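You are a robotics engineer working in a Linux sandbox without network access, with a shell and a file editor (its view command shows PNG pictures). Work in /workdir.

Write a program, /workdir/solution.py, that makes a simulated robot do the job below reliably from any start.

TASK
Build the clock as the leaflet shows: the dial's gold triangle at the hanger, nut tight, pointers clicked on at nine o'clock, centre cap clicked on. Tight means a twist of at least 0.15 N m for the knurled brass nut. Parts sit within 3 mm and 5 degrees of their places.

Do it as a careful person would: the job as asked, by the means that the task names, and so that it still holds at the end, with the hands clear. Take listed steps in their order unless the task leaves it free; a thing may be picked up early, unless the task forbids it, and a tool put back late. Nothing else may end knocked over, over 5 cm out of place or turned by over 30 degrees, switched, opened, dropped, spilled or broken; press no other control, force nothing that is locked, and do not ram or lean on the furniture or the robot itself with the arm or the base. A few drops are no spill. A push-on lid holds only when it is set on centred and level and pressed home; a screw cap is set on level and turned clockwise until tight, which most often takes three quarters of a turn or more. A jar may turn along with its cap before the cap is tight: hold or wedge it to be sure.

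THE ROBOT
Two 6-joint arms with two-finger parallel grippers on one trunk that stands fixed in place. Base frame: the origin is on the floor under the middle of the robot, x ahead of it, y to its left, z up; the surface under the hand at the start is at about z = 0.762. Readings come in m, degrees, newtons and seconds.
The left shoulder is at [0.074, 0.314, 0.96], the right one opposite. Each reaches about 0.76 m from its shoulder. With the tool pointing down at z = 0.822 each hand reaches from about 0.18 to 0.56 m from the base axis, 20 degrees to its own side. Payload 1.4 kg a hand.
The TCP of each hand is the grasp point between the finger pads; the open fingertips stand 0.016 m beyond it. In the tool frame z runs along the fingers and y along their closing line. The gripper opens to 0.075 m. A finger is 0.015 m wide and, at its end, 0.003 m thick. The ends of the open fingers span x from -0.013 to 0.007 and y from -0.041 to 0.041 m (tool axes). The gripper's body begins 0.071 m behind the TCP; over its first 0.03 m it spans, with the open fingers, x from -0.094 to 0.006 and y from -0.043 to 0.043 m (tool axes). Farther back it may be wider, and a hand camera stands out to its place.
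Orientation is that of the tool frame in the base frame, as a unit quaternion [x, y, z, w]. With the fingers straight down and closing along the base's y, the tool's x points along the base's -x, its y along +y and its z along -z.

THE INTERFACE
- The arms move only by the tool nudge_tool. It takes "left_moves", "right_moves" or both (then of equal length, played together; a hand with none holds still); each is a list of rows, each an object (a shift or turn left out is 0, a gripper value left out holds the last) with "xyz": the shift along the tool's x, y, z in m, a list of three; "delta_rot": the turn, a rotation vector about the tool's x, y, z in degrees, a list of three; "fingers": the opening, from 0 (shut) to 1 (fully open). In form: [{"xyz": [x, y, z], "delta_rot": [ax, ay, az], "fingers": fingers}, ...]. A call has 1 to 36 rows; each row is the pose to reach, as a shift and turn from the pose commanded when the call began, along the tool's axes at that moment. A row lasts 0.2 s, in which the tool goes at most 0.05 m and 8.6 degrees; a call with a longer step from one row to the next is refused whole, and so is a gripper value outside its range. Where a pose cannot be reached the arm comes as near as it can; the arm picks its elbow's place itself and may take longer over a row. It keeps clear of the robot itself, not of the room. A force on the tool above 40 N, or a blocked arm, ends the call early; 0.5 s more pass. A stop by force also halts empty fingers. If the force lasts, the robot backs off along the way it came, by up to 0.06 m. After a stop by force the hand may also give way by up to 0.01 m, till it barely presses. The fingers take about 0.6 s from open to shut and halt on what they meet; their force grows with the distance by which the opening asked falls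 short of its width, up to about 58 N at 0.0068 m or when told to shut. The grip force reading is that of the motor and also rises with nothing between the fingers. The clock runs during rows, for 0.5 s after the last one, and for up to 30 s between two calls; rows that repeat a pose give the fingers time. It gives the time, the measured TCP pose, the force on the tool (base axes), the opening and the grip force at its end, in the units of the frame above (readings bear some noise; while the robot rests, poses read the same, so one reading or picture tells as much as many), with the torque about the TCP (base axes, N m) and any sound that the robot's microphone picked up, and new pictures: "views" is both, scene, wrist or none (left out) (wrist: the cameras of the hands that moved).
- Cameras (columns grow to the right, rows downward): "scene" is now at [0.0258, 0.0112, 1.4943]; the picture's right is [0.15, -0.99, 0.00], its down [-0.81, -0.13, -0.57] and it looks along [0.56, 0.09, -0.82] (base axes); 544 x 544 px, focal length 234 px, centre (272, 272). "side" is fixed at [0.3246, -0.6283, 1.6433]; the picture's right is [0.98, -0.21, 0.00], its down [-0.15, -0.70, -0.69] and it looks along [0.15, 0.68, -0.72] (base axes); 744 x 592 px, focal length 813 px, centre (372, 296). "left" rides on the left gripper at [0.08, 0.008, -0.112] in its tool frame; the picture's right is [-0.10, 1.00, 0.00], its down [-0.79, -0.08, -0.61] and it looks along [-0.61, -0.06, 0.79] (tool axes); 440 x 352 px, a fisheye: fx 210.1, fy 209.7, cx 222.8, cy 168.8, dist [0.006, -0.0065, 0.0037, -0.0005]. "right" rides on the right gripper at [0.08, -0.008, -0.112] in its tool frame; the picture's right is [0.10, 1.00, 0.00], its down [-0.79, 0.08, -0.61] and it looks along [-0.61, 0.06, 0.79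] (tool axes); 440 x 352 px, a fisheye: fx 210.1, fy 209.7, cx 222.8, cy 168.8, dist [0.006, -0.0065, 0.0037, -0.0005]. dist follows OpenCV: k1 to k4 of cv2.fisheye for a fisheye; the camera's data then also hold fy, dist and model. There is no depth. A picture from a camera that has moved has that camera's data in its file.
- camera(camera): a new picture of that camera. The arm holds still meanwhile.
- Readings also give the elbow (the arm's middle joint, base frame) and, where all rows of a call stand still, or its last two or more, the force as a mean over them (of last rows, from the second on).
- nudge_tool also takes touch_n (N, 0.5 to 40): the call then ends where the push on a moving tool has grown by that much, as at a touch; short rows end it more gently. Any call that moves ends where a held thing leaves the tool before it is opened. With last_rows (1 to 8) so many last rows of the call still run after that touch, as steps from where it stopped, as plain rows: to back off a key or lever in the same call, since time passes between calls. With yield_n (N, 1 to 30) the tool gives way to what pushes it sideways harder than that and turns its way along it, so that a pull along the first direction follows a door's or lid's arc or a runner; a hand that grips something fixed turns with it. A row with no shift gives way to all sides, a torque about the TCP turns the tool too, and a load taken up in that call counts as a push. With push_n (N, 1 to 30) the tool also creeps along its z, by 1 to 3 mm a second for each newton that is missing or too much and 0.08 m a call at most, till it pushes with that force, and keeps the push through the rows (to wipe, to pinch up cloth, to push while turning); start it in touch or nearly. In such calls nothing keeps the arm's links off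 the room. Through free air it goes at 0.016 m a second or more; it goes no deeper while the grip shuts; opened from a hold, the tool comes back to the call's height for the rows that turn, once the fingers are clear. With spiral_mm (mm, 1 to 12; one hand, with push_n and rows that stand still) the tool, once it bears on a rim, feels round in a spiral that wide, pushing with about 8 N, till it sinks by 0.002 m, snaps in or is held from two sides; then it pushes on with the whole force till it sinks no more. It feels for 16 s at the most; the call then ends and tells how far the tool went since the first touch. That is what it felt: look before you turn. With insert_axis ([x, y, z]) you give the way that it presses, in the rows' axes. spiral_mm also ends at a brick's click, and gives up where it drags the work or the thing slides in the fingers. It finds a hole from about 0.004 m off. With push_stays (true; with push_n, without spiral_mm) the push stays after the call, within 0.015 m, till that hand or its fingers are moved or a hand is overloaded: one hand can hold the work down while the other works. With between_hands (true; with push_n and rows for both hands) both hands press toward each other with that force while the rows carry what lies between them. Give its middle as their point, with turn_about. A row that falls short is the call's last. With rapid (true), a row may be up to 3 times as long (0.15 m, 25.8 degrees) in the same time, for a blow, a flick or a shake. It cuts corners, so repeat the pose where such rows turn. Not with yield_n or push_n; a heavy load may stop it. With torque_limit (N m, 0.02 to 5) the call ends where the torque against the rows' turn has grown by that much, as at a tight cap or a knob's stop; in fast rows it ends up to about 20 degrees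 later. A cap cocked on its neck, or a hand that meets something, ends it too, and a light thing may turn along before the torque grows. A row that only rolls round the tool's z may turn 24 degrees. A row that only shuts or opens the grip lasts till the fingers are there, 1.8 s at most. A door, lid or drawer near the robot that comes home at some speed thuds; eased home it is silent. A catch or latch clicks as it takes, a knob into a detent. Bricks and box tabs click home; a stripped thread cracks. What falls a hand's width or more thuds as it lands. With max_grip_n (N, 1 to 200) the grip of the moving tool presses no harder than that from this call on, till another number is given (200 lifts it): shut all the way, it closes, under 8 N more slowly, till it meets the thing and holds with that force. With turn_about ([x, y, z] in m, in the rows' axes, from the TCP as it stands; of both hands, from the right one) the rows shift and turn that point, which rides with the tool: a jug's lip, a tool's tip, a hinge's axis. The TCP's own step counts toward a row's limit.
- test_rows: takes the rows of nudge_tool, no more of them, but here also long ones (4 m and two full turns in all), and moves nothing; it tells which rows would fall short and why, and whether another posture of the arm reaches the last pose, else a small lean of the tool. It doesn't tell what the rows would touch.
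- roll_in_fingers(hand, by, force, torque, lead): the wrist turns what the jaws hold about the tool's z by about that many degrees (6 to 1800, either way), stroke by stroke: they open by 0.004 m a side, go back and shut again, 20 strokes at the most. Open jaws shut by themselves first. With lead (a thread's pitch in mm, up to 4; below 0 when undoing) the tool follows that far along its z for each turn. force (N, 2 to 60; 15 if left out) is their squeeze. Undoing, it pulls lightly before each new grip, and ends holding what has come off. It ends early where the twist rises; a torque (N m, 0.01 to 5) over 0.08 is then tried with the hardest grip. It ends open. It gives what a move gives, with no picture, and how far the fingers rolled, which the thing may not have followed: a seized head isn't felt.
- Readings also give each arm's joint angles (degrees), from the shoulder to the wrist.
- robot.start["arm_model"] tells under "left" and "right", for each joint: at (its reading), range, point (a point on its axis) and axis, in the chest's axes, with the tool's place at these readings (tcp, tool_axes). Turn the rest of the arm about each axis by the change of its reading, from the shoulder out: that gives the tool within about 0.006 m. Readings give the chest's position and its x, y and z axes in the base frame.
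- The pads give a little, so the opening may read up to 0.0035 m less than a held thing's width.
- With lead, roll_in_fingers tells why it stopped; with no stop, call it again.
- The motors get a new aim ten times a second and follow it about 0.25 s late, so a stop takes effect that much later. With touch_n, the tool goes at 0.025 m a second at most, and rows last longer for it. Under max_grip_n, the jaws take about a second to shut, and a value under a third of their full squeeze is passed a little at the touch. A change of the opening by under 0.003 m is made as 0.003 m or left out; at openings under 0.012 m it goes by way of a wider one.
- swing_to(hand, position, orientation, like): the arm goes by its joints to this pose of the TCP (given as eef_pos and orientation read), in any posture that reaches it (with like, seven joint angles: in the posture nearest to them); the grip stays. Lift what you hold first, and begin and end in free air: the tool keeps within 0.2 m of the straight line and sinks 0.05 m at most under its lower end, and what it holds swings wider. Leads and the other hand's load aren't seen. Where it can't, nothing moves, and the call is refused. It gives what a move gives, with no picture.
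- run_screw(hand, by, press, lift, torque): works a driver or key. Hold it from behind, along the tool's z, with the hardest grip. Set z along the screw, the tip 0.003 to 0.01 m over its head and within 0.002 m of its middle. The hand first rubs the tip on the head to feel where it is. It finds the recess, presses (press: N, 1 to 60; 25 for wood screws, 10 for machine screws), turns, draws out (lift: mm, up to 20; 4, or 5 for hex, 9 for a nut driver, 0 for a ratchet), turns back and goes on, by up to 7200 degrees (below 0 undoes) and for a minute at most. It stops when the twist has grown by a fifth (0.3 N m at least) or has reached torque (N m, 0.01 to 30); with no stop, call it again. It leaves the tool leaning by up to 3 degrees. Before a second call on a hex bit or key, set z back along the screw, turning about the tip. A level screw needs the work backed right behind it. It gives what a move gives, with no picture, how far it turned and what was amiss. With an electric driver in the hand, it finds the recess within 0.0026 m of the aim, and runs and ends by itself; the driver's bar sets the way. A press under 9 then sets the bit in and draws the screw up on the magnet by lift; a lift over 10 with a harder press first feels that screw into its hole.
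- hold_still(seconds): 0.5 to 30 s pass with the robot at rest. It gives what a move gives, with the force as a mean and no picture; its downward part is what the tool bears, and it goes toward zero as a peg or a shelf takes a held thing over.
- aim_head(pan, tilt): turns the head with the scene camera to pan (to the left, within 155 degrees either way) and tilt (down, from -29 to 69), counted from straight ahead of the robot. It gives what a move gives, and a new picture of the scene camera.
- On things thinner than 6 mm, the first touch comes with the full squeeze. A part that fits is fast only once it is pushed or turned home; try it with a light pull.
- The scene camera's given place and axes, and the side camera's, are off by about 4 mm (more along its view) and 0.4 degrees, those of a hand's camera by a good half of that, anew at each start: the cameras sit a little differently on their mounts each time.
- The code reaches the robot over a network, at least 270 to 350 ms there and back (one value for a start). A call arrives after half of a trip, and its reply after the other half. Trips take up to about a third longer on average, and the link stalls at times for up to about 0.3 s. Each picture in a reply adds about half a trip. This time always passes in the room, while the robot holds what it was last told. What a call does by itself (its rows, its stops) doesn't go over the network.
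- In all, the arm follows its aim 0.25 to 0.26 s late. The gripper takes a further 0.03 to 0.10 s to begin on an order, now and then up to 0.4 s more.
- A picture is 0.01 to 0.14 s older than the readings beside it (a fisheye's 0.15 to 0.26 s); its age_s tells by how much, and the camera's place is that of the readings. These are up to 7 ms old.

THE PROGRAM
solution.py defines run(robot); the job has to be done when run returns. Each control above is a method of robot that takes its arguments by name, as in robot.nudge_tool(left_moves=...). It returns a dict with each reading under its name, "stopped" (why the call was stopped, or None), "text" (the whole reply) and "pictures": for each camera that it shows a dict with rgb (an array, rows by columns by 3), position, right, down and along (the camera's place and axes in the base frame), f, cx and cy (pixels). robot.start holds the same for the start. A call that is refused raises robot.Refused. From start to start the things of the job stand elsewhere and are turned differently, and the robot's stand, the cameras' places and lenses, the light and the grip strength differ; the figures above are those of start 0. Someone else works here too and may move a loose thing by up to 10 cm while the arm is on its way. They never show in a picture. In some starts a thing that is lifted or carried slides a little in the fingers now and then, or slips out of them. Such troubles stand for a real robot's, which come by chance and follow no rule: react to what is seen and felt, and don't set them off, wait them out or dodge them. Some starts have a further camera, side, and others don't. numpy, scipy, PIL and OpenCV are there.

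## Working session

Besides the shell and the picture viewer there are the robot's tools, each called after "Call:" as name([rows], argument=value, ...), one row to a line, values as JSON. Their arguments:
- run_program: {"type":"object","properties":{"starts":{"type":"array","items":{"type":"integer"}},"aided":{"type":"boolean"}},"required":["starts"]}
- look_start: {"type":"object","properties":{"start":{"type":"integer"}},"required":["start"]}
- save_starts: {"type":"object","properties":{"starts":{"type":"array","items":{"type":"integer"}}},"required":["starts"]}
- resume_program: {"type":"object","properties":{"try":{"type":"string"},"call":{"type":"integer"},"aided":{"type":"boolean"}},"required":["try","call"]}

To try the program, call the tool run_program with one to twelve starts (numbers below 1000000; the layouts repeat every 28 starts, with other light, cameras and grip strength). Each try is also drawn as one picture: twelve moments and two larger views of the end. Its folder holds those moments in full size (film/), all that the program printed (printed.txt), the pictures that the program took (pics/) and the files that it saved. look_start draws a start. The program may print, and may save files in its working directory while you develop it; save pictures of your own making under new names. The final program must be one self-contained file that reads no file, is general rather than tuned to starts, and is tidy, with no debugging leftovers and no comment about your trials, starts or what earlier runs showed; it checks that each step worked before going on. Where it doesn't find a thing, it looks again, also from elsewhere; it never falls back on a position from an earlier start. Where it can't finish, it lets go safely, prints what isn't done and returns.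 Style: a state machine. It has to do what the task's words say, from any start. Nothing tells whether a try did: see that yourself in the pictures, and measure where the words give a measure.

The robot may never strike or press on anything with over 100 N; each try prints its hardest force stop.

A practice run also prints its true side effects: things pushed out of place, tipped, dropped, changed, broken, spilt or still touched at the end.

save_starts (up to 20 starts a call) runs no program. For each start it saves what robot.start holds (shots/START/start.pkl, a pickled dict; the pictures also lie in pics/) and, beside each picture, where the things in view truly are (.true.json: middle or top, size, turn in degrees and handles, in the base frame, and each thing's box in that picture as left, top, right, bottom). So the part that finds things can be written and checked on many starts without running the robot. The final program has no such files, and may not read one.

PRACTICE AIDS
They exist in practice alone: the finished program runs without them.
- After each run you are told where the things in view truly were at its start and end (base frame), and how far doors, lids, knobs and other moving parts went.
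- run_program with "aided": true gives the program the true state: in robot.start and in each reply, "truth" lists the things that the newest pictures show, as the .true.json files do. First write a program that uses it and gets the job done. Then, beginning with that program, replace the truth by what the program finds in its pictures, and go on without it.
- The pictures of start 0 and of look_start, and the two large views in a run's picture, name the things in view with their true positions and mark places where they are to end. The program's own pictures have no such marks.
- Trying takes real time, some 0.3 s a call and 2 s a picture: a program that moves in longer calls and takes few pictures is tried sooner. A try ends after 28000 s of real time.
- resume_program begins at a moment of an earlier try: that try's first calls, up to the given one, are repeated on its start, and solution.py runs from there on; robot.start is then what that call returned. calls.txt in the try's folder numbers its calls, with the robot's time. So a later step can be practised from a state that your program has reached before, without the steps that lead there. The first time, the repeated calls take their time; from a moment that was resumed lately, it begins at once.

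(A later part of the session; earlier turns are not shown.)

```bash
cd /workdir; cat src/01_geometry.py src/02_solids.py src/05_arm.py
```

```text
"""Builds the poured clock: spacer, dial, washer, nut, hour pointer, minute pointer, cap.

The arms are soft and their readings are off by millimetres, so every fine move is
steered by the hand cameras: models of the things are fitted to the edges in each
picture, and short pulses on the joints take out what error is left.

Lengths are in metres, angles in degrees, and poses are 4 x 4 matrices.
"""
from collections import Counter
from dataclasses import dataclass
from functools import lru_cache

import cv2
import numpy as np
from scipy.ndimage import gaussian_filter1d
from scipy.spatial import ConvexHull
from scipy.spatial.transform import Rotation


class Trouble(Exception):
    """A step did not work out."""


class OutOfReach(Trouble):
    """An arm cannot take a pose."""


class NotSeen(Trouble):
    """A thing does not show where it was expected."""


# ---------------------------------------------------------------- geometry

UP = np.array([0.0, 0.0, 1.0])
ORIGIN = np.zeros(3)


def rotation(vector):
    """Matrix of a rotation vector given in radians."""
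    return cv2.Rodrigues(np.array(vector, float))[0]


def rotation_vector(R):
    return Rotation.from_matrix(R).as_rotvec()


def about_y(degrees):
    return rotation([0, np.radians(degrees), 0])


def about_z(degrees):
    return rotation([0, 0, np.radians(degrees)])


def frame(place=ORIGIN, R=np.eye(3)):
    T = np.eye(4)
    T[:3, :3], T[:3, 3] = R, place
    return T


def inv(T):
    return frame(-T[:3, :3].T @ T[:3, 3], T[:3, :3].T)


def apply(T, points):
    return np.asarray(points) @ T[:3, :3].T + T[:3, 3]


def unit(v):
    return v / np.maximum(np.linalg.norm(v, axis=-1, keepdims=True), 1e-12)


def twist(A, B):
    """Shift and rotation vector that take pose B to pose A."""
    return np.r_[A[:3, 3] - B[:3, 3], rotation_vector(A[:3, :3] @ B[:3, :3].T)]


def shifted(T, step):
    """Pose T moved by a shift or by a twist."""
    R = rotation(step[3:]) @ T[:3, :3] if len(step) > 3 else T[:3, :3]
    return frame(T[:3, 3] + step[:3], R)


def turned(T, pivot, R):
    """Pose T turned by R about a point."""
    return frame(pivot - R @ pivot, R) @ T


def wrap(degrees):
    return (degrees + 180) % 360 - 180


def heading(T):
    return np.degrees(np.arctan2(T[1, 0], T[0, 0]))


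def slant(T):
    """Angle between the z axes of T and of the frame it is given in."""
    return np.degrees(np.arccos(np.clip(T[2, 2], -1, 1)))


def toward(azimuth):
    return about_z(azimuth)[:, 0]


def lean(azimuth, tilt):
    """Tool orientation: fingers down, then tilted to point along the azimuth."""
    return about_z(azimuth) @ about_y(-tilt) @ np.diag([-1.0, 1.0, -1.0])


# ---------------------------------------------------------------- shapes of the things

class Solid:
    """A convex body of one material."""

    def __init__(self, points, material):
        points = np.asarray(points, float)
        hull = ConvexHull(points)
        self.material = material
        self.middle = points.mean(0)
        self.size = np.linalg.norm(points - self.middle, axis=1).max()
        self.planes, face = np.unique(np.round(hull.equations, 7), axis=0, return_inverse=True)
        face = face.ravel()
        edges = np.array([(*np.delete(hull.simplices[i], k), face[i], face[j])
                          for i in range(len(face)) for k, j in enumerate(hull.neighbors[i])
                          if j > i and face[i] != face[j]])
        self.starts, self.ends, self.faces = points[edges[:, 0]], points[edges[:, 1]], edges[:, 2:]

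    def outline(self, eye, step):
        """Points on the outline seen from eye, step radians apart, with their outward normals."""
        facing = self.planes[:, :3] @ eye + self.planes[:, 3] > 0
        rim = facing[self.faces[:, 0]] != facing[self.faces[:, 1]]
        if not rim.any():
            return np.zeros((0, 3)), np.zeros((0, 3))
        a, b = self.starts[rim] - eye, self.ends[rim] - eye
        cross = np.cross(a, b)
        normals = unit(cross) * np.sign(np.sum(cross * (a + eye - self.middle), 1))[:, None]
        arcs = np.arctan2(np.linalg.norm(cross, axis=1), np.sum(a * b, 1))
        total = np.r_[0, np.cumsum(arcs)]
        along = np.arange(step / 2, total[-1], step)
        i = np.searchsorted(total, along) - 1
        share = (along - total[i]) / arcs[i]
        near = share * np.linalg.norm(a, axis=1)[i]
        share = near / (near + (1 - share) * np.linalg.norm(b, axis=1)[i])
        return eye + a[i] + (b[i] - a[i]) * share[:, None], normals[i]

    def hit(self, eye, rays):
        """Distance along each ray to the body, infinite for a miss."""
        distance = np.full(len(rays), np.inf)
        near = np.linalg.norm(np.cross(rays, self.middle - eye), axis=1) < self.size
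        slope = rays[near] @ self.planes[:, :3].T
        with np.errstate(divide='ignore', invalid='ignore'):
            t = -(self.planes[:, :3] @ eye + self.planes[:, 3]) / slope
        enter, leave = np.where(slope < 0, t, 0).max(1), np.where(slope >= 0, t, np.inf).min(1)
        distance[near] = np.where((enter < leave) & (enter > 0), enter, np.inf)
        return distance


def box(xs, ys, zs, material):
    return Solid([(x, y, z) for x in xs for y in ys for z in zs], material)


def lathe(profile, material, at=(0, 0), sides=32):
    """Body of revolution from a list of (radius, height)."""
    angles = np.arange(sides) * 2 * np.pi / sides
    grow = 2 / (1 + np.cos(np.pi / sides))
    return Solid([(at[0] + grow * r * np.cos(a), at[1] + grow * r * np.sin(a), z)
                  for r, z in profile for a in angles], material)


def disc(radius, bottom, top, material, at=(0, 0), sides=32):
    return lathe([(radius, bottom), (radius, top)], material, at, sides)


def rounded_block(half, radius, bottom, top, material):
    profile = [(radius, bottom), (radius, top - radius), (0.707 * radius, top - 0.293 * radius), (0, top)]
    return Solid([(sx * (half - radius + r * np.cos(a)), sy * (half - radius + r * np.sin(a)), z)
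                  for sx in (1, -1) for sy in (1, -1) for a in np.radians([0, 45, 90])
                  for r, z in profile], material)


def pointer(length, widest_at, half_width):
    blade = [(x, side * y, z) for x, y in ((0.006, 0.00286), (widest_at, half_width), (length, 0.0002))
             for side in (1, -1) for z in (0, 0.0024)]
    return [disc(0.00783, 0, 0.0064, 'black'), Solid(blade, 'black')]


def board():
    return box((-0.10, 0.10), (-0.12, 0.12), (-0.008, 0), 'wood')


@lru_cache(None)
def gripper(opening):
    """Fingers (the first four bodies) and gripper body in the tool frame."""
    knuckle = [(0.006, 0, -0.0104), (0.006, 0.0075, -0.0104),
               (-0.0269, 0.0004, -0.0104), (-0.0269, 0.004, -0.0104)]
    tip = [(x, y, 0.016) for x in (0.006, -0.0063) for y in (0.00015, 0.00277)]
    root = [(0.009, 0.0208, -0.05), (0.009, 0.004, -0.05), (-0.05, 0.004, -0.05), (-0.05, 0.012, -0.05)]
    fingers = [Solid([(x, side * (opening / 2 + y), z) for x, y, z in knuckle + end], 'robot')
               for side in (1, -1) for end in (tip, root)]
    wide = opening / 2 + 0.032
    return fingers + [box((-0.094, 0.010), (-wide, wide), (-0.07, -0.048), 'robot'),
                      box((-0.094, 0.012), (-0.055, 0.055), (-0.13, -0.06), 'robot')]


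CORNER = np.array([0.006, 0.0, 0.016])   # lowest edge of the fingertips of a tilted tool

# The clock's frame: origin on top of the movement, z up the shaft, x toward the hanger.
MOVEMENT_TOP = 0.8185
SHAFT_TOP = 0.042
BLOCK = box((-0.0418, 0.0418), (-0.0418, 0.0418), (-0.0672, -0.00715), 'wood')
MOVEMENT = rounded_block(0.02856, 0.0045, -0.00715, 0, 'black')
HANGER = box((0.028, 0.098), (-0.007, 0.007), (-0.005, -0.003), 'steel')
SHAFT = [lathe([(0.004, 0), (0.004, 0.0195), (0.0026, 0.0207)], 'brass', sides=20),
         disc(0.0026, 0.0207, 0.0292, 'white', sides=16),
         disc(0.00175, 0.0292, 0.035, 'brass', sides=16),
         disc(0.0008, 0.035, 0.0415, 'steel', sides=12)]

# A board's frame: origin in the middle of its top.
BOARD_TOP = 0.748
BOARD_HALF = (0.10, 0.12)
DIAL_STAND = disc(0.024, 0, 0.046, 'wood', at=(0.01, 0.04))

# A part's frame: origin in the middle of its foot, x toward its tip or its triangle.
DIAL_RADIUS, DIAL_THICKNESS = 0.075, 0.006
DIAL_DOTS = np.array([apply(frame(R=about_z(30 * hour)), [0.06375, 0, DIAL_THICKNESS])
                      for hour in range(1, 12)])
DOME = [(0.0063 * np.cos(a), 0.0066 + 0.0034 * np.sin(a)) for a in np.radians([0, 25, 50, 75, 89])]
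SHAPES = {
    'spacer': [disc(0.0158, 0, 0.0038, 'black')],
    'dial': [disc(DIAL_RADIUS, 0, DIAL_THICKNESS, 'resin', sides=90)],
    'washer': [disc(0.0109, 0, 0.002, 'brass')],
    'nut': [disc(0.0122, 0, 0.0075, 'brass')],
    'hour pointer': pointer(0.0437, 0.0267, 0.00675),
    'minute pointer': pointer(0.0625, 0.0397, 0.00486),
    'cap': [lathe([(0.0063, 0)] + DOME, 'brass', sides=24)],
}


# ---------------------------------------------------------------- the arms

JOINTS = [0, 1, 3, 4, 5, 6]                                # the third reading belongs to no joint
STIFFNESS = np.array([80, 80, 80, 10, 10, 10.0])           # N m per radian
FRICTION = np.array([0.45, 1.5, 0.9, 1.4, 0.95, 0.85])     # lag of a moving joint behind its command
BACKLASH = np.array([0.17, 0, 0, 0, 0.12, 0.12])
FLEX = np.array([0, 0.035, 0.035, 0.035, 0, 0])
KICK = np.array([[0.95, 3.1, 1.9, 1.6, 1.3, 1.1],          # pulse that just frees a joint, downward
                 [1.0, 2.4, 1.5, 1.8, 1.3, 1.1]])          # and upward in its reading
YIELD = np.array([0.5, 1.2, 1.0, 0.5, 0.45, 0.45])         # travel per degree of pulse beyond that
FULL_OPENING = 0.075


class Chain:
    """Kinematics of one arm."""

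    def __init__(self, start, side):
        model = start['arm_model'][side]
        chest = frame(start['chest position'], np.array(start['chest axes']).T)
        self.zero = np.array(model['at'])[JOINTS]
        self.low, self.high = np.array(model['range'])[JOINTS].T
        self.points = apply(chest, np.array(model['point'])[JOINTS])
        self.axes = unit(np.array(model['axis'])[JOINTS]) @ chest[:3, :3].T
        self.tool = chest @ frame(model['tcp'], Rotation.from_matrix(np.array(model['tool_axes']).T).as_matrix())

    def forward(self, q):
        """Tool pose and Jacobian (per radian) at these joint angles."""
        T, points, axes = np.eye(4), [], []
        for point, axis, angle in zip(self.points, self.axes, np.radians(q - self.zero)):
            points.append(apply(T, point))
            axes.append(T[:3, :3] @ axis)
            R = rotation(axis * angle)
            T = T @ frame(point - R @ point, R)
        T = T @ self.tool
        return T, np.vstack([np.cross(axes, T[:3, 3] - np.array(points)).T, np.array(axes).T])

    def pose(self, q):
        return self.forward(q)[0]

    def inverse(self, goal, q):
        """Joint angles for a pose, sought from q on; None if there are none."""
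        weights = np.array([1, 1, 1, 0.2, 0.2, 0.2])
        for _ in range(40):
            T, J = self.forward(q)
            error, J = twist(goal, T) * weights, J * weights[:, None]
            if np.linalg.norm(error) < 1e-5:
                return q
            step = np.degrees(np.linalg.solve(J.T @ J + 1e-5 * np.eye(6), J.T @ error))
            q = q + step * min(1, 15 / np.abs(step).max())
        return None

    def margin(self, q):
        """Degrees left to the nearest joint limit or to a stretched elbow."""
        return min((q - self.low).min(), (self.high - q).min(), q[2] - 22)


class Arm:
    """One arm: where it is thought to be, and moves that allow for its friction."""

    def __init__(self, world, side):
        start = world.robot.start
        self.world, self.side, self.sign = world, side, 1 if side == 'left' else -1
        self.chain = Chain(start, side)
        self.read(start)
        self.resync()
        self.offset = np.zeros(6)        # true joint angles less their readings
        self.bias = np.zeros(6)          # what the offsets left unexplained at the last sight
        self.band, self.centre, self.kick = FRICTION.copy(), np.zeros(6), KICK.copy()
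        self.camera = inv(self.reading) @ Shot(start['pictures'][side]).pose
        self.part, self.load = None, None   # the part in the fingers, and its pose in the tool frame

    def read(self, reply):
        place = np.array(reply[self.side + '_eef_pos'])
        self.reading = frame(place, Rotation.from_quat(reply[self.side + '_orientation']).as_matrix())
        q = np.array(reply[self.side + '_joint angles'])[JOINTS]
        T, J = self.chain.forward(q)
        J = np.radians(J[:3])    # the place is given more finely than the angles
        self.q = q + J.T @ np.linalg.solve(J @ J.T + np.eye(3) * 1e-5, place - T[:3, 3])
        self.opening = reply[self.side + '_gripper_width']
        self.torque = np.array(reply[self.side + '_ft_torque'])

    def resync(self):
        """At the start and after a stop, the commanded pose is the measured one."""
        self.command, self.aim, self.anchor = self.q.copy(), self.reading.copy(), None

    @property
    def link(self):
        """Joint readings without the backlash and flex that the command causes."""
        strain = self.command - self.q
        return self.q - BACKLASH * np.clip(strain / 0.08, -1, 1) - FLEX * strain

    @property
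    def modelled(self):
        return self.chain.pose(self.link + self.offset)

    @property
    def pose(self):
        return shifted(self.modelled, self.bias)

    def jacobian(self, point=ORIGIN):
        """Jacobian of a point given in the tool frame."""
        T, J = self.chain.forward(self.q + self.offset)
        J[:3] += np.cross(J[3:].T, T[:3, :3] @ point).T
        return J

    def radial(self, place):
        """Azimuth of a place as seen from the shoulder."""
        x, y, _ = place - self.chain.points[0]
        return np.degrees(np.arctan2(y, x))

    def solve(self, T, near=None):
        if near is None:
            near = np.array([-self.radial(T[:3, 3]), 40, 90, 0, 90, 0])
        q = self.chain.inverse(shifted(T, -self.bias), near + self.offset)
        if q is None or self.chain.margin(q - self.offset) < 0:
            raise OutOfReach(f'the {self.side} arm cannot reach {np.round(T[:3, 3], 3)}')
        return q - self.offset

    def reaches(self, poses, margin=5):
        q = None
        try:
            for T in poses:
                q = self.solve(T, q)
                if self.chain.margin(q) < margin:
                    return False
        except OutOfReach:
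            return False
        return True

    def strain_for(self, force, point):
        """Joint commands beyond the links that make a point of the tool push with this force."""
        return np.degrees(self.jacobian(point)[:3].T @ force / STIFFNESS)

    def play(self, commands, opening=None, **options):
        """Sends joint commands as rows, a row for each unless the step is too long."""
        poses, last = [], self.aim
        for q in commands:
            T = self.chain.pose(q)
            step = twist(T, last)
            count = int(max(np.linalg.norm(step[:3]) / 0.045, np.degrees(np.linalg.norm(step[3:])) / 8)) + 1
            poses += [shifted(last, step * (i + 1) / count) for i in range(count)]
            last = T
        fingers = {} if opening is None else {'fingers': float(np.clip(opening / FULL_OPENING, 0, 1))}
        self.anchor = None
        for first in range(0, len(poses), 36):
            batch = poses[first:first + 36]
            rows = [dict(xyz=T[:3, 3].tolist(), delta_rot=np.degrees(rotation_vector(T[:3, :3])).tolist(), **fingers)
                    for T in inv(self.aim) @ batch]
            reply = self.world.call('nudge_tool', **{self.side + '_moves': rows}, **options)
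            if reply['stopped']:
                self.resync()
                return reply
            self.aim = batch[-1]
        self.command = np.array(commands[-1])
        return reply

    def track(self, path, opening=None, strain=None, **options):
        """Takes the joints along a path, leading each by its friction; in free air that friction is learned."""
        start = last = self.q
        lag = np.clip(self.command - self.q - self.centre, -self.band, self.band)
        push = self.centre + (0 if strain is None else strain)
        commands = []
        for q in path:
            lag = np.clip(lag + (q - last) * self.band / 0.06, -self.band, self.band)
            commands += [q + push + lag] if commands else [start + push + lag, q + push + lag]
            last = q
        reply = self.play(commands + commands[-1:], opening, **options)
        if strain is None and not reply['stopped']:
            way, miss = np.sign(lag), np.clip(path[-1] - self.q, -1, 1)
            telling = (np.abs(lag) >= self.band) & (((self.q - start) * way > 0.25) | (miss * way > 0.15))
            self.centre = np.clip(self.centre + 0.3 * miss * telling, -FRICTION, FRICTION)
            self.band = np.clip(self.band + 0.3 * miss * way * telling, 0.4 * FRICTION, 2 * FRICTION)
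        return reply

    def follow(self, poses, opening=None, **options):
        path = [self.q]
        for T in poses:
            path.append(self.solve(T, path[-1]))
        return self.track(path[1:], opening, **options)

    def move(self, goal, opening=None, step=0.015, **options):
        """Straight line to a pose, step metres a row."""
        start = self.pose
        way = twist(goal, start)
        count = int(max(np.linalg.norm(way[:3]) / step, np.degrees(np.linalg.norm(way[3:])) / 5)) + 1
        return self.follow([shifted(start, way * (i + 1) / count) for i in range(count)], opening, **options)

    def glide(self, goal, opening=None):
        """Straight line in the joints to a pose, for long ways through free air."""
        end = self.solve(goal)
        way = twist(goal, self.pose)
        count = int(max(np.linalg.norm(way[:3]) / 0.025, np.abs(end - self.q).max() / 5)) + 2
        ease = (1 - np.cos(np.linspace(0, np.pi, count + 1)[1:, None])) / 2
        return self.track(self.q + (end - self.q) * ease, opening)

    def relax(self, opening=None, rows=2, **options):
        """Takes the strain off the joints where they stand."""
        return self.play([self.link + self.centre] * rows, opening, **options)

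    def pulse(self, shift, point, joints, look):
        """Moves a point of the tool a little by one short pulse on three joints; look() then tells how far.

        A steady command would first wind a joint up against its friction and then let it jump.
        """
        at = self.link if self.anchor is None else self.anchor
        before, J = apply(self.pose, point), np.radians(self.jacobian(point)[:3, joints])
        wanted, size, got = np.zeros((3, 6))
        wanted[joints] = np.linalg.solve(J, shift)
        size[joints] = np.abs(wanted[joints]) * np.linalg.norm(J, axis=0)
        used = (size > [0.0002, 0.0004, 0.0002, 0.0002, 0.0002, 0.0002]) | (size == size.max())
        way, entry = np.sign(wanted), ((wanted > 0).astype(int), np.arange(6))
        kick = self.kick[entry]
        height = kick + 0.8 * np.abs(wanted) / YIELD
        rest = at + (self.kick[1] - self.kick[0]) / 4
        self.play([rest, np.where(used, at + way * height, rest), rest + wanted * used])
        look()
        got[joints] = np.linalg.solve(J, apply(self.pose, point) - before)
        self.anchor = at + got
        freed = got * way > [0.02, 0.04, 0.04, 0.05, 0.05, 0.05]
        change = 0.4 * (height - kick) + np.where(freed, -0.4 * got * way / YIELD, 0.03 * KICK[entry])
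        self.kick[entry] = np.clip(kick + change * used, 0.5 * KICK[entry], 1.45 * KICK[entry])

    def servo(self, point, goal, look, azimuth, tolerance, joints=(0, 1, 3), tries=20):
        """Pulses a point of the tool to its goal; tolerances are along the azimuth, across it and upward."""
        axes, tolerance = about_z(azimuth), np.array(tolerance)
        for _ in range(tries):
            error = (goal - apply(self.pose, point)) @ axes
            if (np.abs(error) < tolerance).all():
                return True
            shift = np.sign(error) * np.clip(np.abs(error) - 0.3 * tolerance, 0, 0.003)
            if abs(error[2]) < tolerance[2]:
                shift[2] = np.nan
            self.pulse(self.complete(shift, axes, point, joints), point, list(joints), look)
        return False

    def complete(self, shift, axes, point, joints):
        """The shift in base axes; if its height is left open, the one that spares the coarse shoulder joint."""
        if not np.isnan(shift[2]):
            return axes @ shift
        fine = self.jacobian(point)[:3, [joints[0], joints[2]]]
        return fine @ np.linalg.solve(fine[:2], (axes @ np.nan_to_num(shift))[:2])

    def shoot(self):
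        return Shot(self.world.call('camera', camera=self.side)['pictures'][self.side])

    def bodies(self):
        """The gripper and its load in the tool frame."""
        load = [(solid, self.load) for solid in SHAPES[self.part]] if self.part else []
        return at_origin(gripper(round(self.opening, 4))) + load
```

```bash
cd /workdir; cat src/03_pictures.py src/04_survey.py src/06_world.py src/07_parts.py
```

```text
# ---------------------------------------------------------------- pictures

COLOURS = {'table': (1, 1, 1), 'steel': (1, 1, 1), 'white': (1, 1, 1), 'wood': (1, 0.79, 0.5),
           'brass': (1, 0.68, 0.12), 'resin': (0.15, 0.6, 0.72), 'black': (0, 0, 0), 'robot': (0, 0, 0)}
MATERIALS = list(COLOURS)


def contrast(inside, outside):
    """Weights on red, green and blue that tell one material from another; zero if none do."""
    a, b = np.array(COLOURS[inside], float), np.array(COLOURS[outside], float)
    if outside == 'robot' or np.allclose(a, b):
        return np.zeros(3)
    if not a.any() or not b.any():
        return unit(a) - unit(b)
    if {inside, outside} == {'brass', 'resin'}:
        return np.array([0.6, 0.15, -0.75]) * (1 if inside == 'brass' else -1)
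    if 'resin' in (inside, outside):
        return np.array([-1.0 if inside == 'resin' else 1.0, 0, 0])
    return unit(a - (a @ unit(b)) * unit(b))


CONTRAST = np.array([[contrast(a, b) for b in MATERIALS] for a in MATERIALS])


class Shot:
    """A picture with its camera model; colours are balanced on a part known to be grey."""

    def __init__(self, picture):
        rgb = np.asarray(picture['rgb'], np.float32)
        self.dist = picture.get('dist')
        self.focal = np.array([picture['f'], picture.get('fy', picture['f'])])
        self.centre = np.array([picture['cx'], picture['cy']]) - 0.5
        u, _, vt = np.linalg.svd(np.array([picture['right'], picture['down'], picture['along']]).T)
        self.pose = frame(picture['position'], u @ vt)
        if self.dist is None:
            grey = np.median(rgb[136:-136, 136:-136].reshape(-1, 3), 0)
        else:
            grey = rgb[285:345, 170:270].reshape(-1, 3).mean(0)   # the gripper's body
        self.rgb = rgb * (grey.mean() / np.maximum(grey, 1)).astype(np.float32)

    def bend(self, angle):
        return 1 + sum(k * angle ** (2 * i + 2) for i, k in enumerate(self.dist))

    def project(self, X):
        """Pixels of points given in the camera's frame."""
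        if self.dist is None:
            return X[..., :2] / np.maximum(X[..., 2:], 1e-3) * self.focal + self.centre
        radius = np.maximum(np.hypot(X[..., 0], X[..., 1]), 1e-12)
        angle = np.arctan2(radius, X[..., 2])
        return X[..., :2] * (angle * self.bend(angle) / radius)[..., None] * self.focal + self.centre

    def ray(self, pixel):
        flat = (pixel - self.centre) / self.focal
        if self.dist is None:
            return unit(np.r_[flat, 1])
        angle = radius = np.linalg.norm(flat)
        for _ in range(5):
            angle = radius / self.bend(angle)
        return np.r_[unit(flat) * np.sin(angle), np.cos(angle)]

    def inside(self, pixels, margin=4):
        within = ((pixels > margin) & (pixels < np.array(self.rgb.shape[1::-1]) - 1 - margin)).all(-1)
        if self.dist is not None:
            within &= np.linalg.norm(pixels - self.centre, axis=-1) < 222 - margin
        return within


def sample(image, pixels):
    """Interpolated values of an image at a two-dimensional array of pixels."""
    pixels = pixels.astype(np.float32)
    return cv2.remap(image, pixels[..., 0], pixels[..., 1], cv2.INTER_LINEAR, borderMode=cv2.BORDER_REPLICATE)


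def placed(bodies, T):
    """Bodies, each with its pose, moved by T."""
    return [(solid, T @ pose) for solid, pose in bodies]


def at_origin(solids):
    return [(solid, np.eye(4)) for solid in solids]


def cast(bodies, rays):
    """First body (in the camera's frame) on each ray, -1 for none, and its distance."""
    distances = np.array([solid.hit(inv(T)[:3, 3], rays @ T[:3, :3]) for solid, T in bodies])
    nearest = distances.min(0)
    return np.where(np.isfinite(nearest), distances.argmin(0), -1), nearest


def visible_edges(shot, bodies, T, others, spacing=2.0):
    """Outline points of a model that should show as clear edges, with normals, colour weights and owners."""
    pixel = 1 / shot.focal[0]
    points, normals, owners = [], [], []
    for i, (solid, pose) in enumerate(bodies):
        p, n = solid.outline(inv(T @ pose)[:3, 3], spacing * pixel * (1 if solid.size < 0.04 else 1.5))
        points.append(apply(pose, p))
        normals.append(n @ pose[:3, :3].T)
        owners.append(np.full(len(p), i))
    points, normals, owners = np.vstack(points), np.vstack(normals), np.concatenate(owners)
    keep = shot.inside(shot.project(apply(T, points)))
    points, normals, owners = points[keep], normals[keep], owners[keep]
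    scene = placed(bodies, T) + list(others)
    materials = np.array([MATERIALS.index(solid.material) for solid, _ in scene] + [MATERIALS.index('table')])
    rays, outward = unit(apply(T, points)), normals @ T[:3, :3].T
    hits = cast(scene, unit(np.vstack([rays + outward * pixel * k for k in (-0.3, -2, 0.4, 2)])))[0].reshape(4, -1)
    seen = materials[hits]
    weights = CONTRAST[materials[owners], seen[2]]
    keep = (hits[0] == owners) & (seen[1] == materials[owners]) & (seen[2] == seen[3]) & weights.any(1)
    return points[keep], normals[keep], weights[keep], owners[keep]


def picture_normals(shot, T, points, normals):
    X, outward = apply(T, points), normals @ T[:3, :3].T
    pixels = shot.project(X)
    tangent = unit(shot.project(X + 1e-4 * np.cross(unit(X), outward)) - pixels)
    across = np.c_[-tangent[:, 1], tangent[:, 0]]
    return pixels, across * np.sign(np.sum(across * (shot.project(X + 1e-4 * outward) - pixels), 1))[:, None]


def find_edges(shot, pixels, across, weights, reach):
    """Offset and strength of the best edge along each normal."""
    steps = np.arange(-reach - 2, reach + 2.01, 0.5)
    lines = pixels[:, None] + across[:, None] * steps[None, :, None]
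    along = np.c_[-across[:, 1], across[:, 0]][:, None]
    profile = sum(np.einsum('ntc,nc->nt', sample(shot.rgb, lines + k * along), weights) for k in (-0.7, 0, 0.7)) / 3
    slope = -2 * gaussian_filter1d(profile, 1.3, axis=1, order=1, mode='nearest')
    score = slope * np.exp(-0.5 * (steps / (1.5 * reach)) ** 2)
    score[:, :3] = score[:, -3:] = -1e9
    i, row = score.argmax(1), np.arange(len(pixels))
    for _ in range(2):
        climb = (slope[row, i + 1] > slope[row, i]).astype(int) - (slope[row, i - 1] > slope[row, i])
        i = np.clip(i + climb, 2, len(steps) - 3)
    a, b, c = slope[row, i - 1], slope[row, i], slope[row, i + 1]
    offset = steps[i] + 0.25 * np.clip((a - c) / np.minimum(a - 2 * b + c, -1e-6), -1, 1)
    return offset, np.where((b >= a) & (b >= c), b, 0)


def find_dots(shot, dots, T, others, reach):
    """The gold dots that show, and their middles in the picture."""
    pixels = shot.project(apply(T, dots))
    clear = shot.inside(pixels, 8)
    for step in ([1, 0, 0], [-1, 0, 0], [0, 1, 0], [0, -1, 0]):
        X = apply(T, dots + 0.005 * np.array(step))
        clear &= cast(others, unit(X))[1] > np.linalg.norm(X, axis=1)
    spread = np.stack([shot.project(apply(T, dots + step)) - pixels for step in np.eye(3)[:2] * 0.004], -1)
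    shape = np.linalg.inv(spread @ spread.transpose(0, 2, 1) + 4 * np.eye(2))
    grid = np.mgrid[-8:8.1:0.5, -8:8.1:0.5].reshape(2, -1).T
    window = np.clip(3 - 2 * np.einsum('gi,nij,gj->ng', grid, shape, grid), 0, 1)
    for mask in [np.linalg.norm(grid, axis=1) < reach + 2] + [window] * 3:
        gold = np.maximum(sample(shot.rgb, pixels[:, None] + grid) @ [0.4, 0.6, -1] - 4, 0)
        weight = gold ** 1.5 * mask
        pixels = pixels + weight @ grid / (weight.sum(1)[:, None] + 1e-6)
    clear &= gold[:, len(grid) // 2] > 10
    return dots[clear], pixels[clear]


def search(shot, bodies, T, others, degrees):
    """Pose within some degrees of the view whose outline lies best on the picture's edges."""
    points, normals, weights, _ = visible_edges(shot, bodies, T, others, spacing=4)
    if len(points) < 10:
        return T
    across = picture_normals(shot, T, points, normals)[1]
    smooth = cv2.GaussianBlur(shot.rgb, (0, 0), 1.5)
    middle = apply(T, points).mean(0)
    count = int(np.radians(degrees) * shot.focal[0] / 2)
    shifts = np.mgrid[-count:count + 1, -count:count + 1].reshape(2, -1).T * 2.0
    best, found = -np.inf, T
    for roll in np.radians(np.linspace(-degrees, degrees, 7)):
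        for scale in (0.94, 1, 1.06):
            tried = shifted(turned(T, ORIGIN, rotation(unit(middle) * roll)), middle * (scale - 1))
            pixels = shot.project(apply(tried, points))
            inner, outer = (sample(smooth, pixels + k * across + shifts[:, None]) for k in (-2, 2))
            scores = np.tanh(np.einsum('snc,nc->sn', inner - outer, weights) / 15).mean(1)
            if scores.max() > best:
                best, centre = scores.max(), pixels.mean(0)
                swing = np.cross(shot.ray(centre), shot.ray(centre + shifts[scores.argmax()]))
                found = turned(tried, ORIGIN, rotation(swing))
    return found


def belief(shift, degrees, axes=np.eye(3)):
    """Information matrix of a pose known to these standard deviations along and about the axes."""
    deviations = np.r_[np.broadcast_to(shift, 3), np.radians(np.broadcast_to(degrees, 3))]
    both = np.kron(np.eye(2), axes)
    return both @ np.diag(deviations ** -2.0) @ both.T


class Fit:
    """The pose of a model in the camera's frame, fitted to a picture's edges from a first guess.

    prior is the belief in the guess, about pivot; share is the part of the outline that was found.
    """

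    def __init__(self, shot, bodies, guess, others, prior, pivot=None, reaches=(6, 4, 2.5, 2, 2), dots=None):
        self.pose, self.share, self.found, self.owners = guess, 0.0, np.zeros(0, bool), np.zeros(0, int)
        self.information = prior
        pivot = guess[:3, 3] if pivot is None else pivot
        for reach in reaches:
            points, normals, weights, owners = visible_edges(shot, bodies, self.pose, others)
            if len(points) < 6:
                return
            pixels, across = picture_normals(shot, self.pose, points, normals)
            offset, strength = find_edges(shot, pixels, across, weights, reach)
            goals, trust = pixels + across * offset[:, None], np.clip((strength - 1.5) / 4, 0, 1)
            if dots is not None:
                shown, middles = find_dots(shot, dots, self.pose, placed(bodies[1:], self.pose) + others, reach)
                points, goals = np.vstack([points, shown, shown]), np.vstack([goals, middles, middles])
                across = np.vstack([across, np.repeat(np.eye(2), len(shown), 0)])
                trust, owners = np.r_[trust, [6] * 2 * len(shown)], np.r_[owners, [-1] * 2 * len(shown)]
            for scale in (reach, reach / 2, max(reach / 3, 0.8), max(reach / 4, 0.8)):
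                X = apply(self.pose, points)
                pixels = shot.project(X)
                misses = np.sum((goals - pixels) * across, 1)
                slopes = np.stack([np.sum((shot.project(X + 1e-5 * e) - pixels) * across, 1)
                                   for e in np.eye(3)], 1) / 1e-5
                J = np.c_[slopes, np.cross(X - pivot, slopes)]
                weight = 4 * trust / (1 + (misses / scale) ** 2) ** 2
                moved = self.pose @ inv(guess)
                drift = np.r_[apply(moved, pivot) - pivot, rotation_vector(moved[:3, :3])]
                self.information = J.T @ (J * weight[:, None]) + prior
                step = np.linalg.solve(self.information, J.T @ (weight * misses) - prior @ drift)
                self.pose = shifted(turned(self.pose, pivot, rotation(step[3:])), step[:3])
        misses = np.sum((goals - shot.project(apply(self.pose, points))) * across, 1)
        self.points, self.owners, self.found = points, owners, (np.abs(misses) < 1) & (trust > 0.3)
        self.share = self.found.mean()


def triangle_angle(shot, T):
    """Where the gold triangle lies on a dial at pose T (camera's frame), and how well the pattern matches."""
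    angles, radii = np.radians(np.arange(0, 360, 0.5)), np.arange(0.052, 0.074, 0.001)[:, None]
    x, y = radii * np.cos(angles), radii * np.sin(angles)
    pixels = shot.project(apply(T, np.stack([x, y, np.full_like(x, DIAL_THICKNESS)], -1)))
    colours = sample(shot.rgb, pixels)
    gold = np.clip(6 * (colours[..., 0] - colours[..., 2]) / (colours.sum(-1) + 30), 0, 1) * shot.inside(pixels)
    pattern = np.clip(((x - 0.0535) * 0.55 - np.abs(y)) / 0.001 + 0.5, 0, 1)
    for hour, (dx, dy, _) in enumerate(DIAL_DOTS, 1):
        pattern += np.exp(-((x - dx) ** 2 + (y - dy) ** 2) / (2 * (0.002 if hour % 3 else 0.003) ** 2))
    pattern -= pattern.mean(1, keepdims=True)
    match = np.fft.irfft((np.fft.rfft(gold) * np.conj(np.fft.rfft(pattern))).sum(0))
    return wrap(np.degrees(angles[match.argmax()])), match.max() / (pattern ** 2).sum()


# ---------------------------------------------------------------- finding things from the head

MAP_STEP = 0.003
MAP_X, MAP_Y = np.meshgrid(np.arange(0.25, 0.85, MAP_STEP), np.arange(-0.65, 0.70, MAP_STEP), indexing='ij')


def colour_maps(shot):
    """How much each pixel looks like wood, like the dial's resin and like black plastic."""
    red, _, blue = np.moveaxis(cv2.GaussianBlur(shot.rgb, (0, 0), 0.7), -1, 0)
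    warmth = (red - blue) / (red + blue + 20)
    bright = shot.rgb.max(-1)
    return {'wood': np.clip((warmth - 0.04) / 0.06, 0, 1), 'resin': np.clip((-warmth - 0.05) / 0.1, 0, 1),
            'black': np.clip((0.8 - bright / (cv2.blur(bright, (41, 41)) + 1)) / 0.2, 0, 1)}


def locate(shot, patches, headings):
    """Level pose that best matches patches of (colour, height, weight, test of x and y), and its score."""
    maps = colour_maps(shot)
    views = []
    for colour, height, _, _ in patches:
        pixels = shot.project(apply(inv(shot.pose), np.stack([MAP_X, MAP_Y, np.full_like(MAP_X, height)], -1)))
        views.append(sample(maps[colour], pixels) * shot.inside(pixels))
    grid = np.mgrid[-60:61, -60:61].transpose(1, 2, 0) * MAP_STEP
    best, found = -np.inf, None
    for angle in headings:
        x, y = np.moveaxis(grid @ about_z(angle)[:2, :2], -1, 0)
        score = 0
        for view, (_, _, weight, test) in zip(views, patches):
            kernel = test(x, y).astype(np.float32)
            score = score + weight * cv2.filter2D(view, -1, kernel / kernel.sum(), borderType=cv2.BORDER_CONSTANT)
        if score.max() > best:
            best, i = score.max(), score.argmax()
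            found = frame([MAP_X.flat[i], MAP_Y.flat[i], 0], about_z(angle))
    return found, best


def rectangle(half_x, half_y, at=(0, 0), band=None):
    """Test for a rectangle, or for a band of this width just inside (below zero) or outside it."""
    def test(x, y):
        out = np.maximum(np.abs(x - at[0]) - half_x, np.abs(y - at[1]) - half_y)
        return out < 0 if band is None else (out > min(band, 0)) & (out < max(band, 0))
    return test


def circle(radius, at):
    return lambda x, y: np.hypot(x - at[0], y - at[1]) < radius


BOARD_PATCHES = [('wood', BOARD_TOP, 1, rectangle(*BOARD_HALF, band=-0.02)),
                 ('wood', BOARD_TOP, -1, rectangle(*BOARD_HALF, band=0.02))]
DIAL_PATCH = ('resin', BOARD_TOP + 0.052, 1, circle(DIAL_RADIUS, (0.01, 0.04)))
PATCHES = {
    'dial board': BOARD_PATCHES + [DIAL_PATCH],
    'pointer board': BOARD_PATCHES + [DIAL_PATCH[:2] + (-1, DIAL_PATCH[3])],
    'clock': [('black', MOVEMENT_TOP, 1, rectangle(0.027, 0.027)),
              ('black', MOVEMENT_TOP - 0.007, -1, rectangle(0.044, 0.044, band=-0.008)),
              ('wood', MOVEMENT_TOP - 0.037, 1, rectangle(0.017, 0.04, at=(-0.042, 0))),
              ('wood', MOVEMENT_TOP - 0.037, -1, rectangle(0.07, 0.05, band=0.03))],
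}


# ---------------------------------------------------------------- where everything is

class Thing:
    """Something that stands on the bench, with the parts that lie on it."""

    def __init__(self, name, height, solids, index):
        self.name, self.height, self.solids = name, height, solids
        self.states = slice(index, index + 4)   # x, y, z and heading in the world's estimate
        self.pose = None
        self.parts = {}                         # poses in the thing's frame

    def names(self):
        """For each body, the part that it belongs to; the dial, which bears the dots, comes first."""
        names = sorted(self.parts, key=lambda name: name != 'dial')
        return [name for name in names for _ in SHAPES[name]] + [None] * len(self.solids)

    def bodies(self):
        names = sorted(self.parts, key=lambda name: name != 'dial')
        return [(solid, self.parts[name]) for name in names for solid in SHAPES[name]] + at_origin(self.solids)

    def dots(self):
        return apply(self.parts['dial'], DIAL_DOTS) if self.name == 'clock' and 'dial' in self.parts else None

    def place(self, name):
        return self.pose @ self.parts[name]


class World:
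    """The robot, the things, and a Kalman filter over their poses and the arms' joint offsets."""

    def __init__(self, robot):
        self.robot, self.heard, self.head_view = robot, [], None
        self.arms = self.left, self.right = Arm(self, 'left'), Arm(self, 'right')
        self.clock = Thing('clock', MOVEMENT_TOP, [BLOCK, MOVEMENT, HANGER] + SHAFT, 12)
        self.things = {thing.name: thing for thing in (
            self.clock, Thing('dial board', BOARD_TOP, [board(), DIAL_STAND], 16),
            Thing('pointer board', BOARD_TOP, [board()], 20))}
        self.covariance = np.diag([np.radians(2.5) ** 2] * 12 + [0.0] * 12)

    def call(self, control, **arguments):
        reply = getattr(self.robot, control)(**arguments)
        if 'left_eef_pos' in reply:
            for arm in self.arms:
                arm.read(reply)
        if reply.get('heard'):
            self.heard.append(str(reply['heard']))
        return reply

    def other(self, arm):
        return self.right if arm is self.left else self.left

    def settle(self, thing, pose):
        """Starts a thing's estimate afresh from a rough pose."""
        thing.pose = shifted(pose, (thing.height - pose[2, 3]) * UP)
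        self.covariance[thing.states, :] = self.covariance[:, thing.states] = 0
        self.loosen(thing, 0.007, 2.3, 0.001)

    def loosen(self, thing, shift, degrees, height=0):
        """Allows for a thing having been pushed a little."""
        self.covariance[thing.states, thing.states] += np.diag([shift, shift, height, np.radians(degrees)]) ** 2

    def surroundings(self, arm, skip=()):
        """All bodies but those of some solids, in the frame of the arm's camera."""
        bodies = [body for each in self.arms for body in placed(each.bodies(), each.pose)]
        bodies += [body for each in self.things.values() for body in placed(each.bodies(), each.pose)]
        return placed([body for body in bodies if body[0] not in skip], inv(arm.pose @ arm.camera))

    def sight(self, arm, thing, span=0, learn=True):
        """Finds a thing with a hand camera, within span degrees at first, and corrects the arm's pose by it."""
        guess, pivot = inv(arm.pose @ arm.camera) @ thing.pose, inv(arm.camera)[:3, 3]
        bodies, best = thing.bodies(), None
        others = self.surroundings(arm, [solid for solid, _ in bodies])
        for _ in range(2):
            shot = arm.shoot()
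            for degrees in (span, span + 4, span + 9):
                start = search(shot, bodies, guess, others, degrees) if degrees else guess
                prior = belief(0.02, 8) if degrees else belief(0.004, 2)
                fit = Fit(shot, bodies, start, others, prior, pivot, dots=thing.dots())
                if best is None or fit.share > best.share + 0.03:
                    best = fit
                if best.share > 0.6:
                    break
            if best.share > 0.45:
                seen = arm.camera @ best.pose
                if learn:
                    self.update(arm, thing, seen)
                arm.bias = twist(thing.pose @ inv(seen), arm.modelled)
                return shot, best
        raise NotSeen(f'the {thing.name} does not show in the {arm.side} camera')

    def update(self, arm, thing, seen):
        """Kalman step for a thing seen at this pose in the arm's tool frame."""
        tool = thing.pose @ inv(seen)
        joints = slice(0, 6) if arm is self.left else slice(6, 12)
        H = np.zeros((6, len(self.covariance)))
        H[:, joints] = arm.jacobian()
        H[:, thing.states] = -np.c_[np.eye(6, 3), np.r_[np.cross(UP, tool[:3, 3] - thing.pose[:3, 3]), UP]]
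        self.covariance += np.diag([np.radians(0.03)] * 12 + [0.0001, 0.0001, 0, 0.001] * 3) ** 2
        noise = np.diag([0.0015] * 3 + [np.radians(0.4)] * 3) ** 2
        gain = self.covariance @ H.T @ np.linalg.inv(H @ self.covariance @ H.T + noise)
        change = gain @ twist(tool, arm.modelled)
        self.covariance -= gain @ H @ self.covariance
        for each, offsets in zip(self.arms, np.degrees(change[:12]).reshape(2, 6)):
            each.offset = each.offset + offsets
        for each in self.things.values():
            x, y, z, turn = change[each.states]
            each.pose = shifted(each.pose, np.array([x, y, z, 0, 0, turn]))

    def measure(self, arm, shot, solids, pose, shift, degrees, span=0, dots=None):
        """Pose of some solids in the base frame, and the share of their outline that was found.

        shift and degrees say how far off the given pose may be along and about the level line
        of sight, the level line across it and the vertical.
        """
        eye = arm.pose @ arm.camera
        line = pose[:3, 3] - eye[:3, 3]
        axes = eye[:3, :3].T @ about_z(np.degrees(np.arctan2(line[1], line[0])))
        guess, bodies, others = inv(eye) @ pose, at_origin(solids), self.surroundings(arm, solids)
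        if span:
            guess = search(shot, bodies, guess, others, span)
        fit = Fit(shot, bodies, guess, others, belief(shift, degrees, axes), reaches=(5, 3, 2, 2), dots=dots)
        return eye @ fit.pose, fit.share


# ---------------------------------------------------------------- the parts

@dataclass
class Part:
    board: str
    home: np.ndarray     # pose on its board
    radius: float
    bore: float          # radius of its hole
    hold: float          # height of the fingertips over its foot
    grip: float          # newtons
    rest: float          # height of its foot on the shaft: where the hand sets it down
    seat: float          # and where it ends
    angle: float = None  # from twelve o'clock, for a part that has to point somewhere


PARTS = {
    'spacer': Part('dial board', frame([0.05, -0.09, 0.009]), 0.016, 0.005, -0.0025, 20, 0.004, 0),
    'dial': Part('dial board', frame([0.01, 0.04, 0.046]), DIAL_RADIUS, 0.0048, 0, 40, 0.008, 0.004, 0),
    'washer': Part('dial board', frame([-0.045, -0.09, 0.009]), 0.011, 0.0046, -0.0025, 15, 0.014, 0.010),
    'nut': Part('pointer board', frame([0.05, 0.075, 0.009]), 0.0125, 0.0044, 0.002, 30, 0.016, 0.012),
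    'hour pointer': Part('pointer board', frame([0.05, -0.0662, 0.009], about_z(90)),
                         0.008, 0.003, 0.003, 40, 0.0228, 0.0217, 90),
    'minute pointer': Part('pointer board', frame([-0.0662, -0.03, 0.009]),
                           0.008, 0.0021, 0.003, 40, 0.0303, 0.0292, 0),
    'cap': Part('pointer board', frame([-0.0453, 0.075, 0.009]), 0.0065, 0.0012, 0.0018, 40, 0.0382, 0.037),
}
LEDGES = [(SHAFT_TOP, 0.0008), (0.035, 0.00175), (0.0292, 0.0026), (0.0207, 0.004)]   # height, radius
TRAVEL_HEIGHT = MOVEMENT_TOP + SHAFT_TOP + 0.035


def pinch(place, azimuth, tilt):
    """Tool pose whose fingertips reach down to a place, with the flat of the pads just over it."""
    R = lean(azimuth, tilt)
    return frame(place - np.interp(tilt, (25, 45), (0.0018, 0)) * toward(azimuth) - R @ CORNER, R)


def edgewise(centre, azimuth, dip):
    """Tool pose that takes a level dial by its faces, from the side."""
    R = about_z(azimuth) @ about_y(dip) @ lean(0, 90) @ about_z(-90)
    return frame(centre - DIAL_RADIUS * toward(azimuth) + 0.01 * R[:, 2], R)


def at_rim(centre, azimuth, gap):
    """Tool pose with the upright backs of the shut fingers a gap from the dial's rim."""
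    R = lean(azimuth, 38)
    return frame(centre - (DIAL_RADIUS + gap + 0.0095) * toward(azimuth) - 0.014 * UP - R @ CORNER, R)


def aloft(T):
    """The pose above T with the fingertips at travelling height."""
    return shifted(T, (TRAVEL_HEIGHT - apply(T, CORNER)[2]) * UP)


def slack(part, height):
    """How far off the shaft's axis a part at this height may be before its next step down."""
    ahead = [radius for top, radius in LEDGES if max(part.rest, height - 0.006) < top < height + 0.0015]
    return np.clip(0.45 * (part.bore - max(ahead)), 0.0004, 0.0012) if ahead else 0.0012
```

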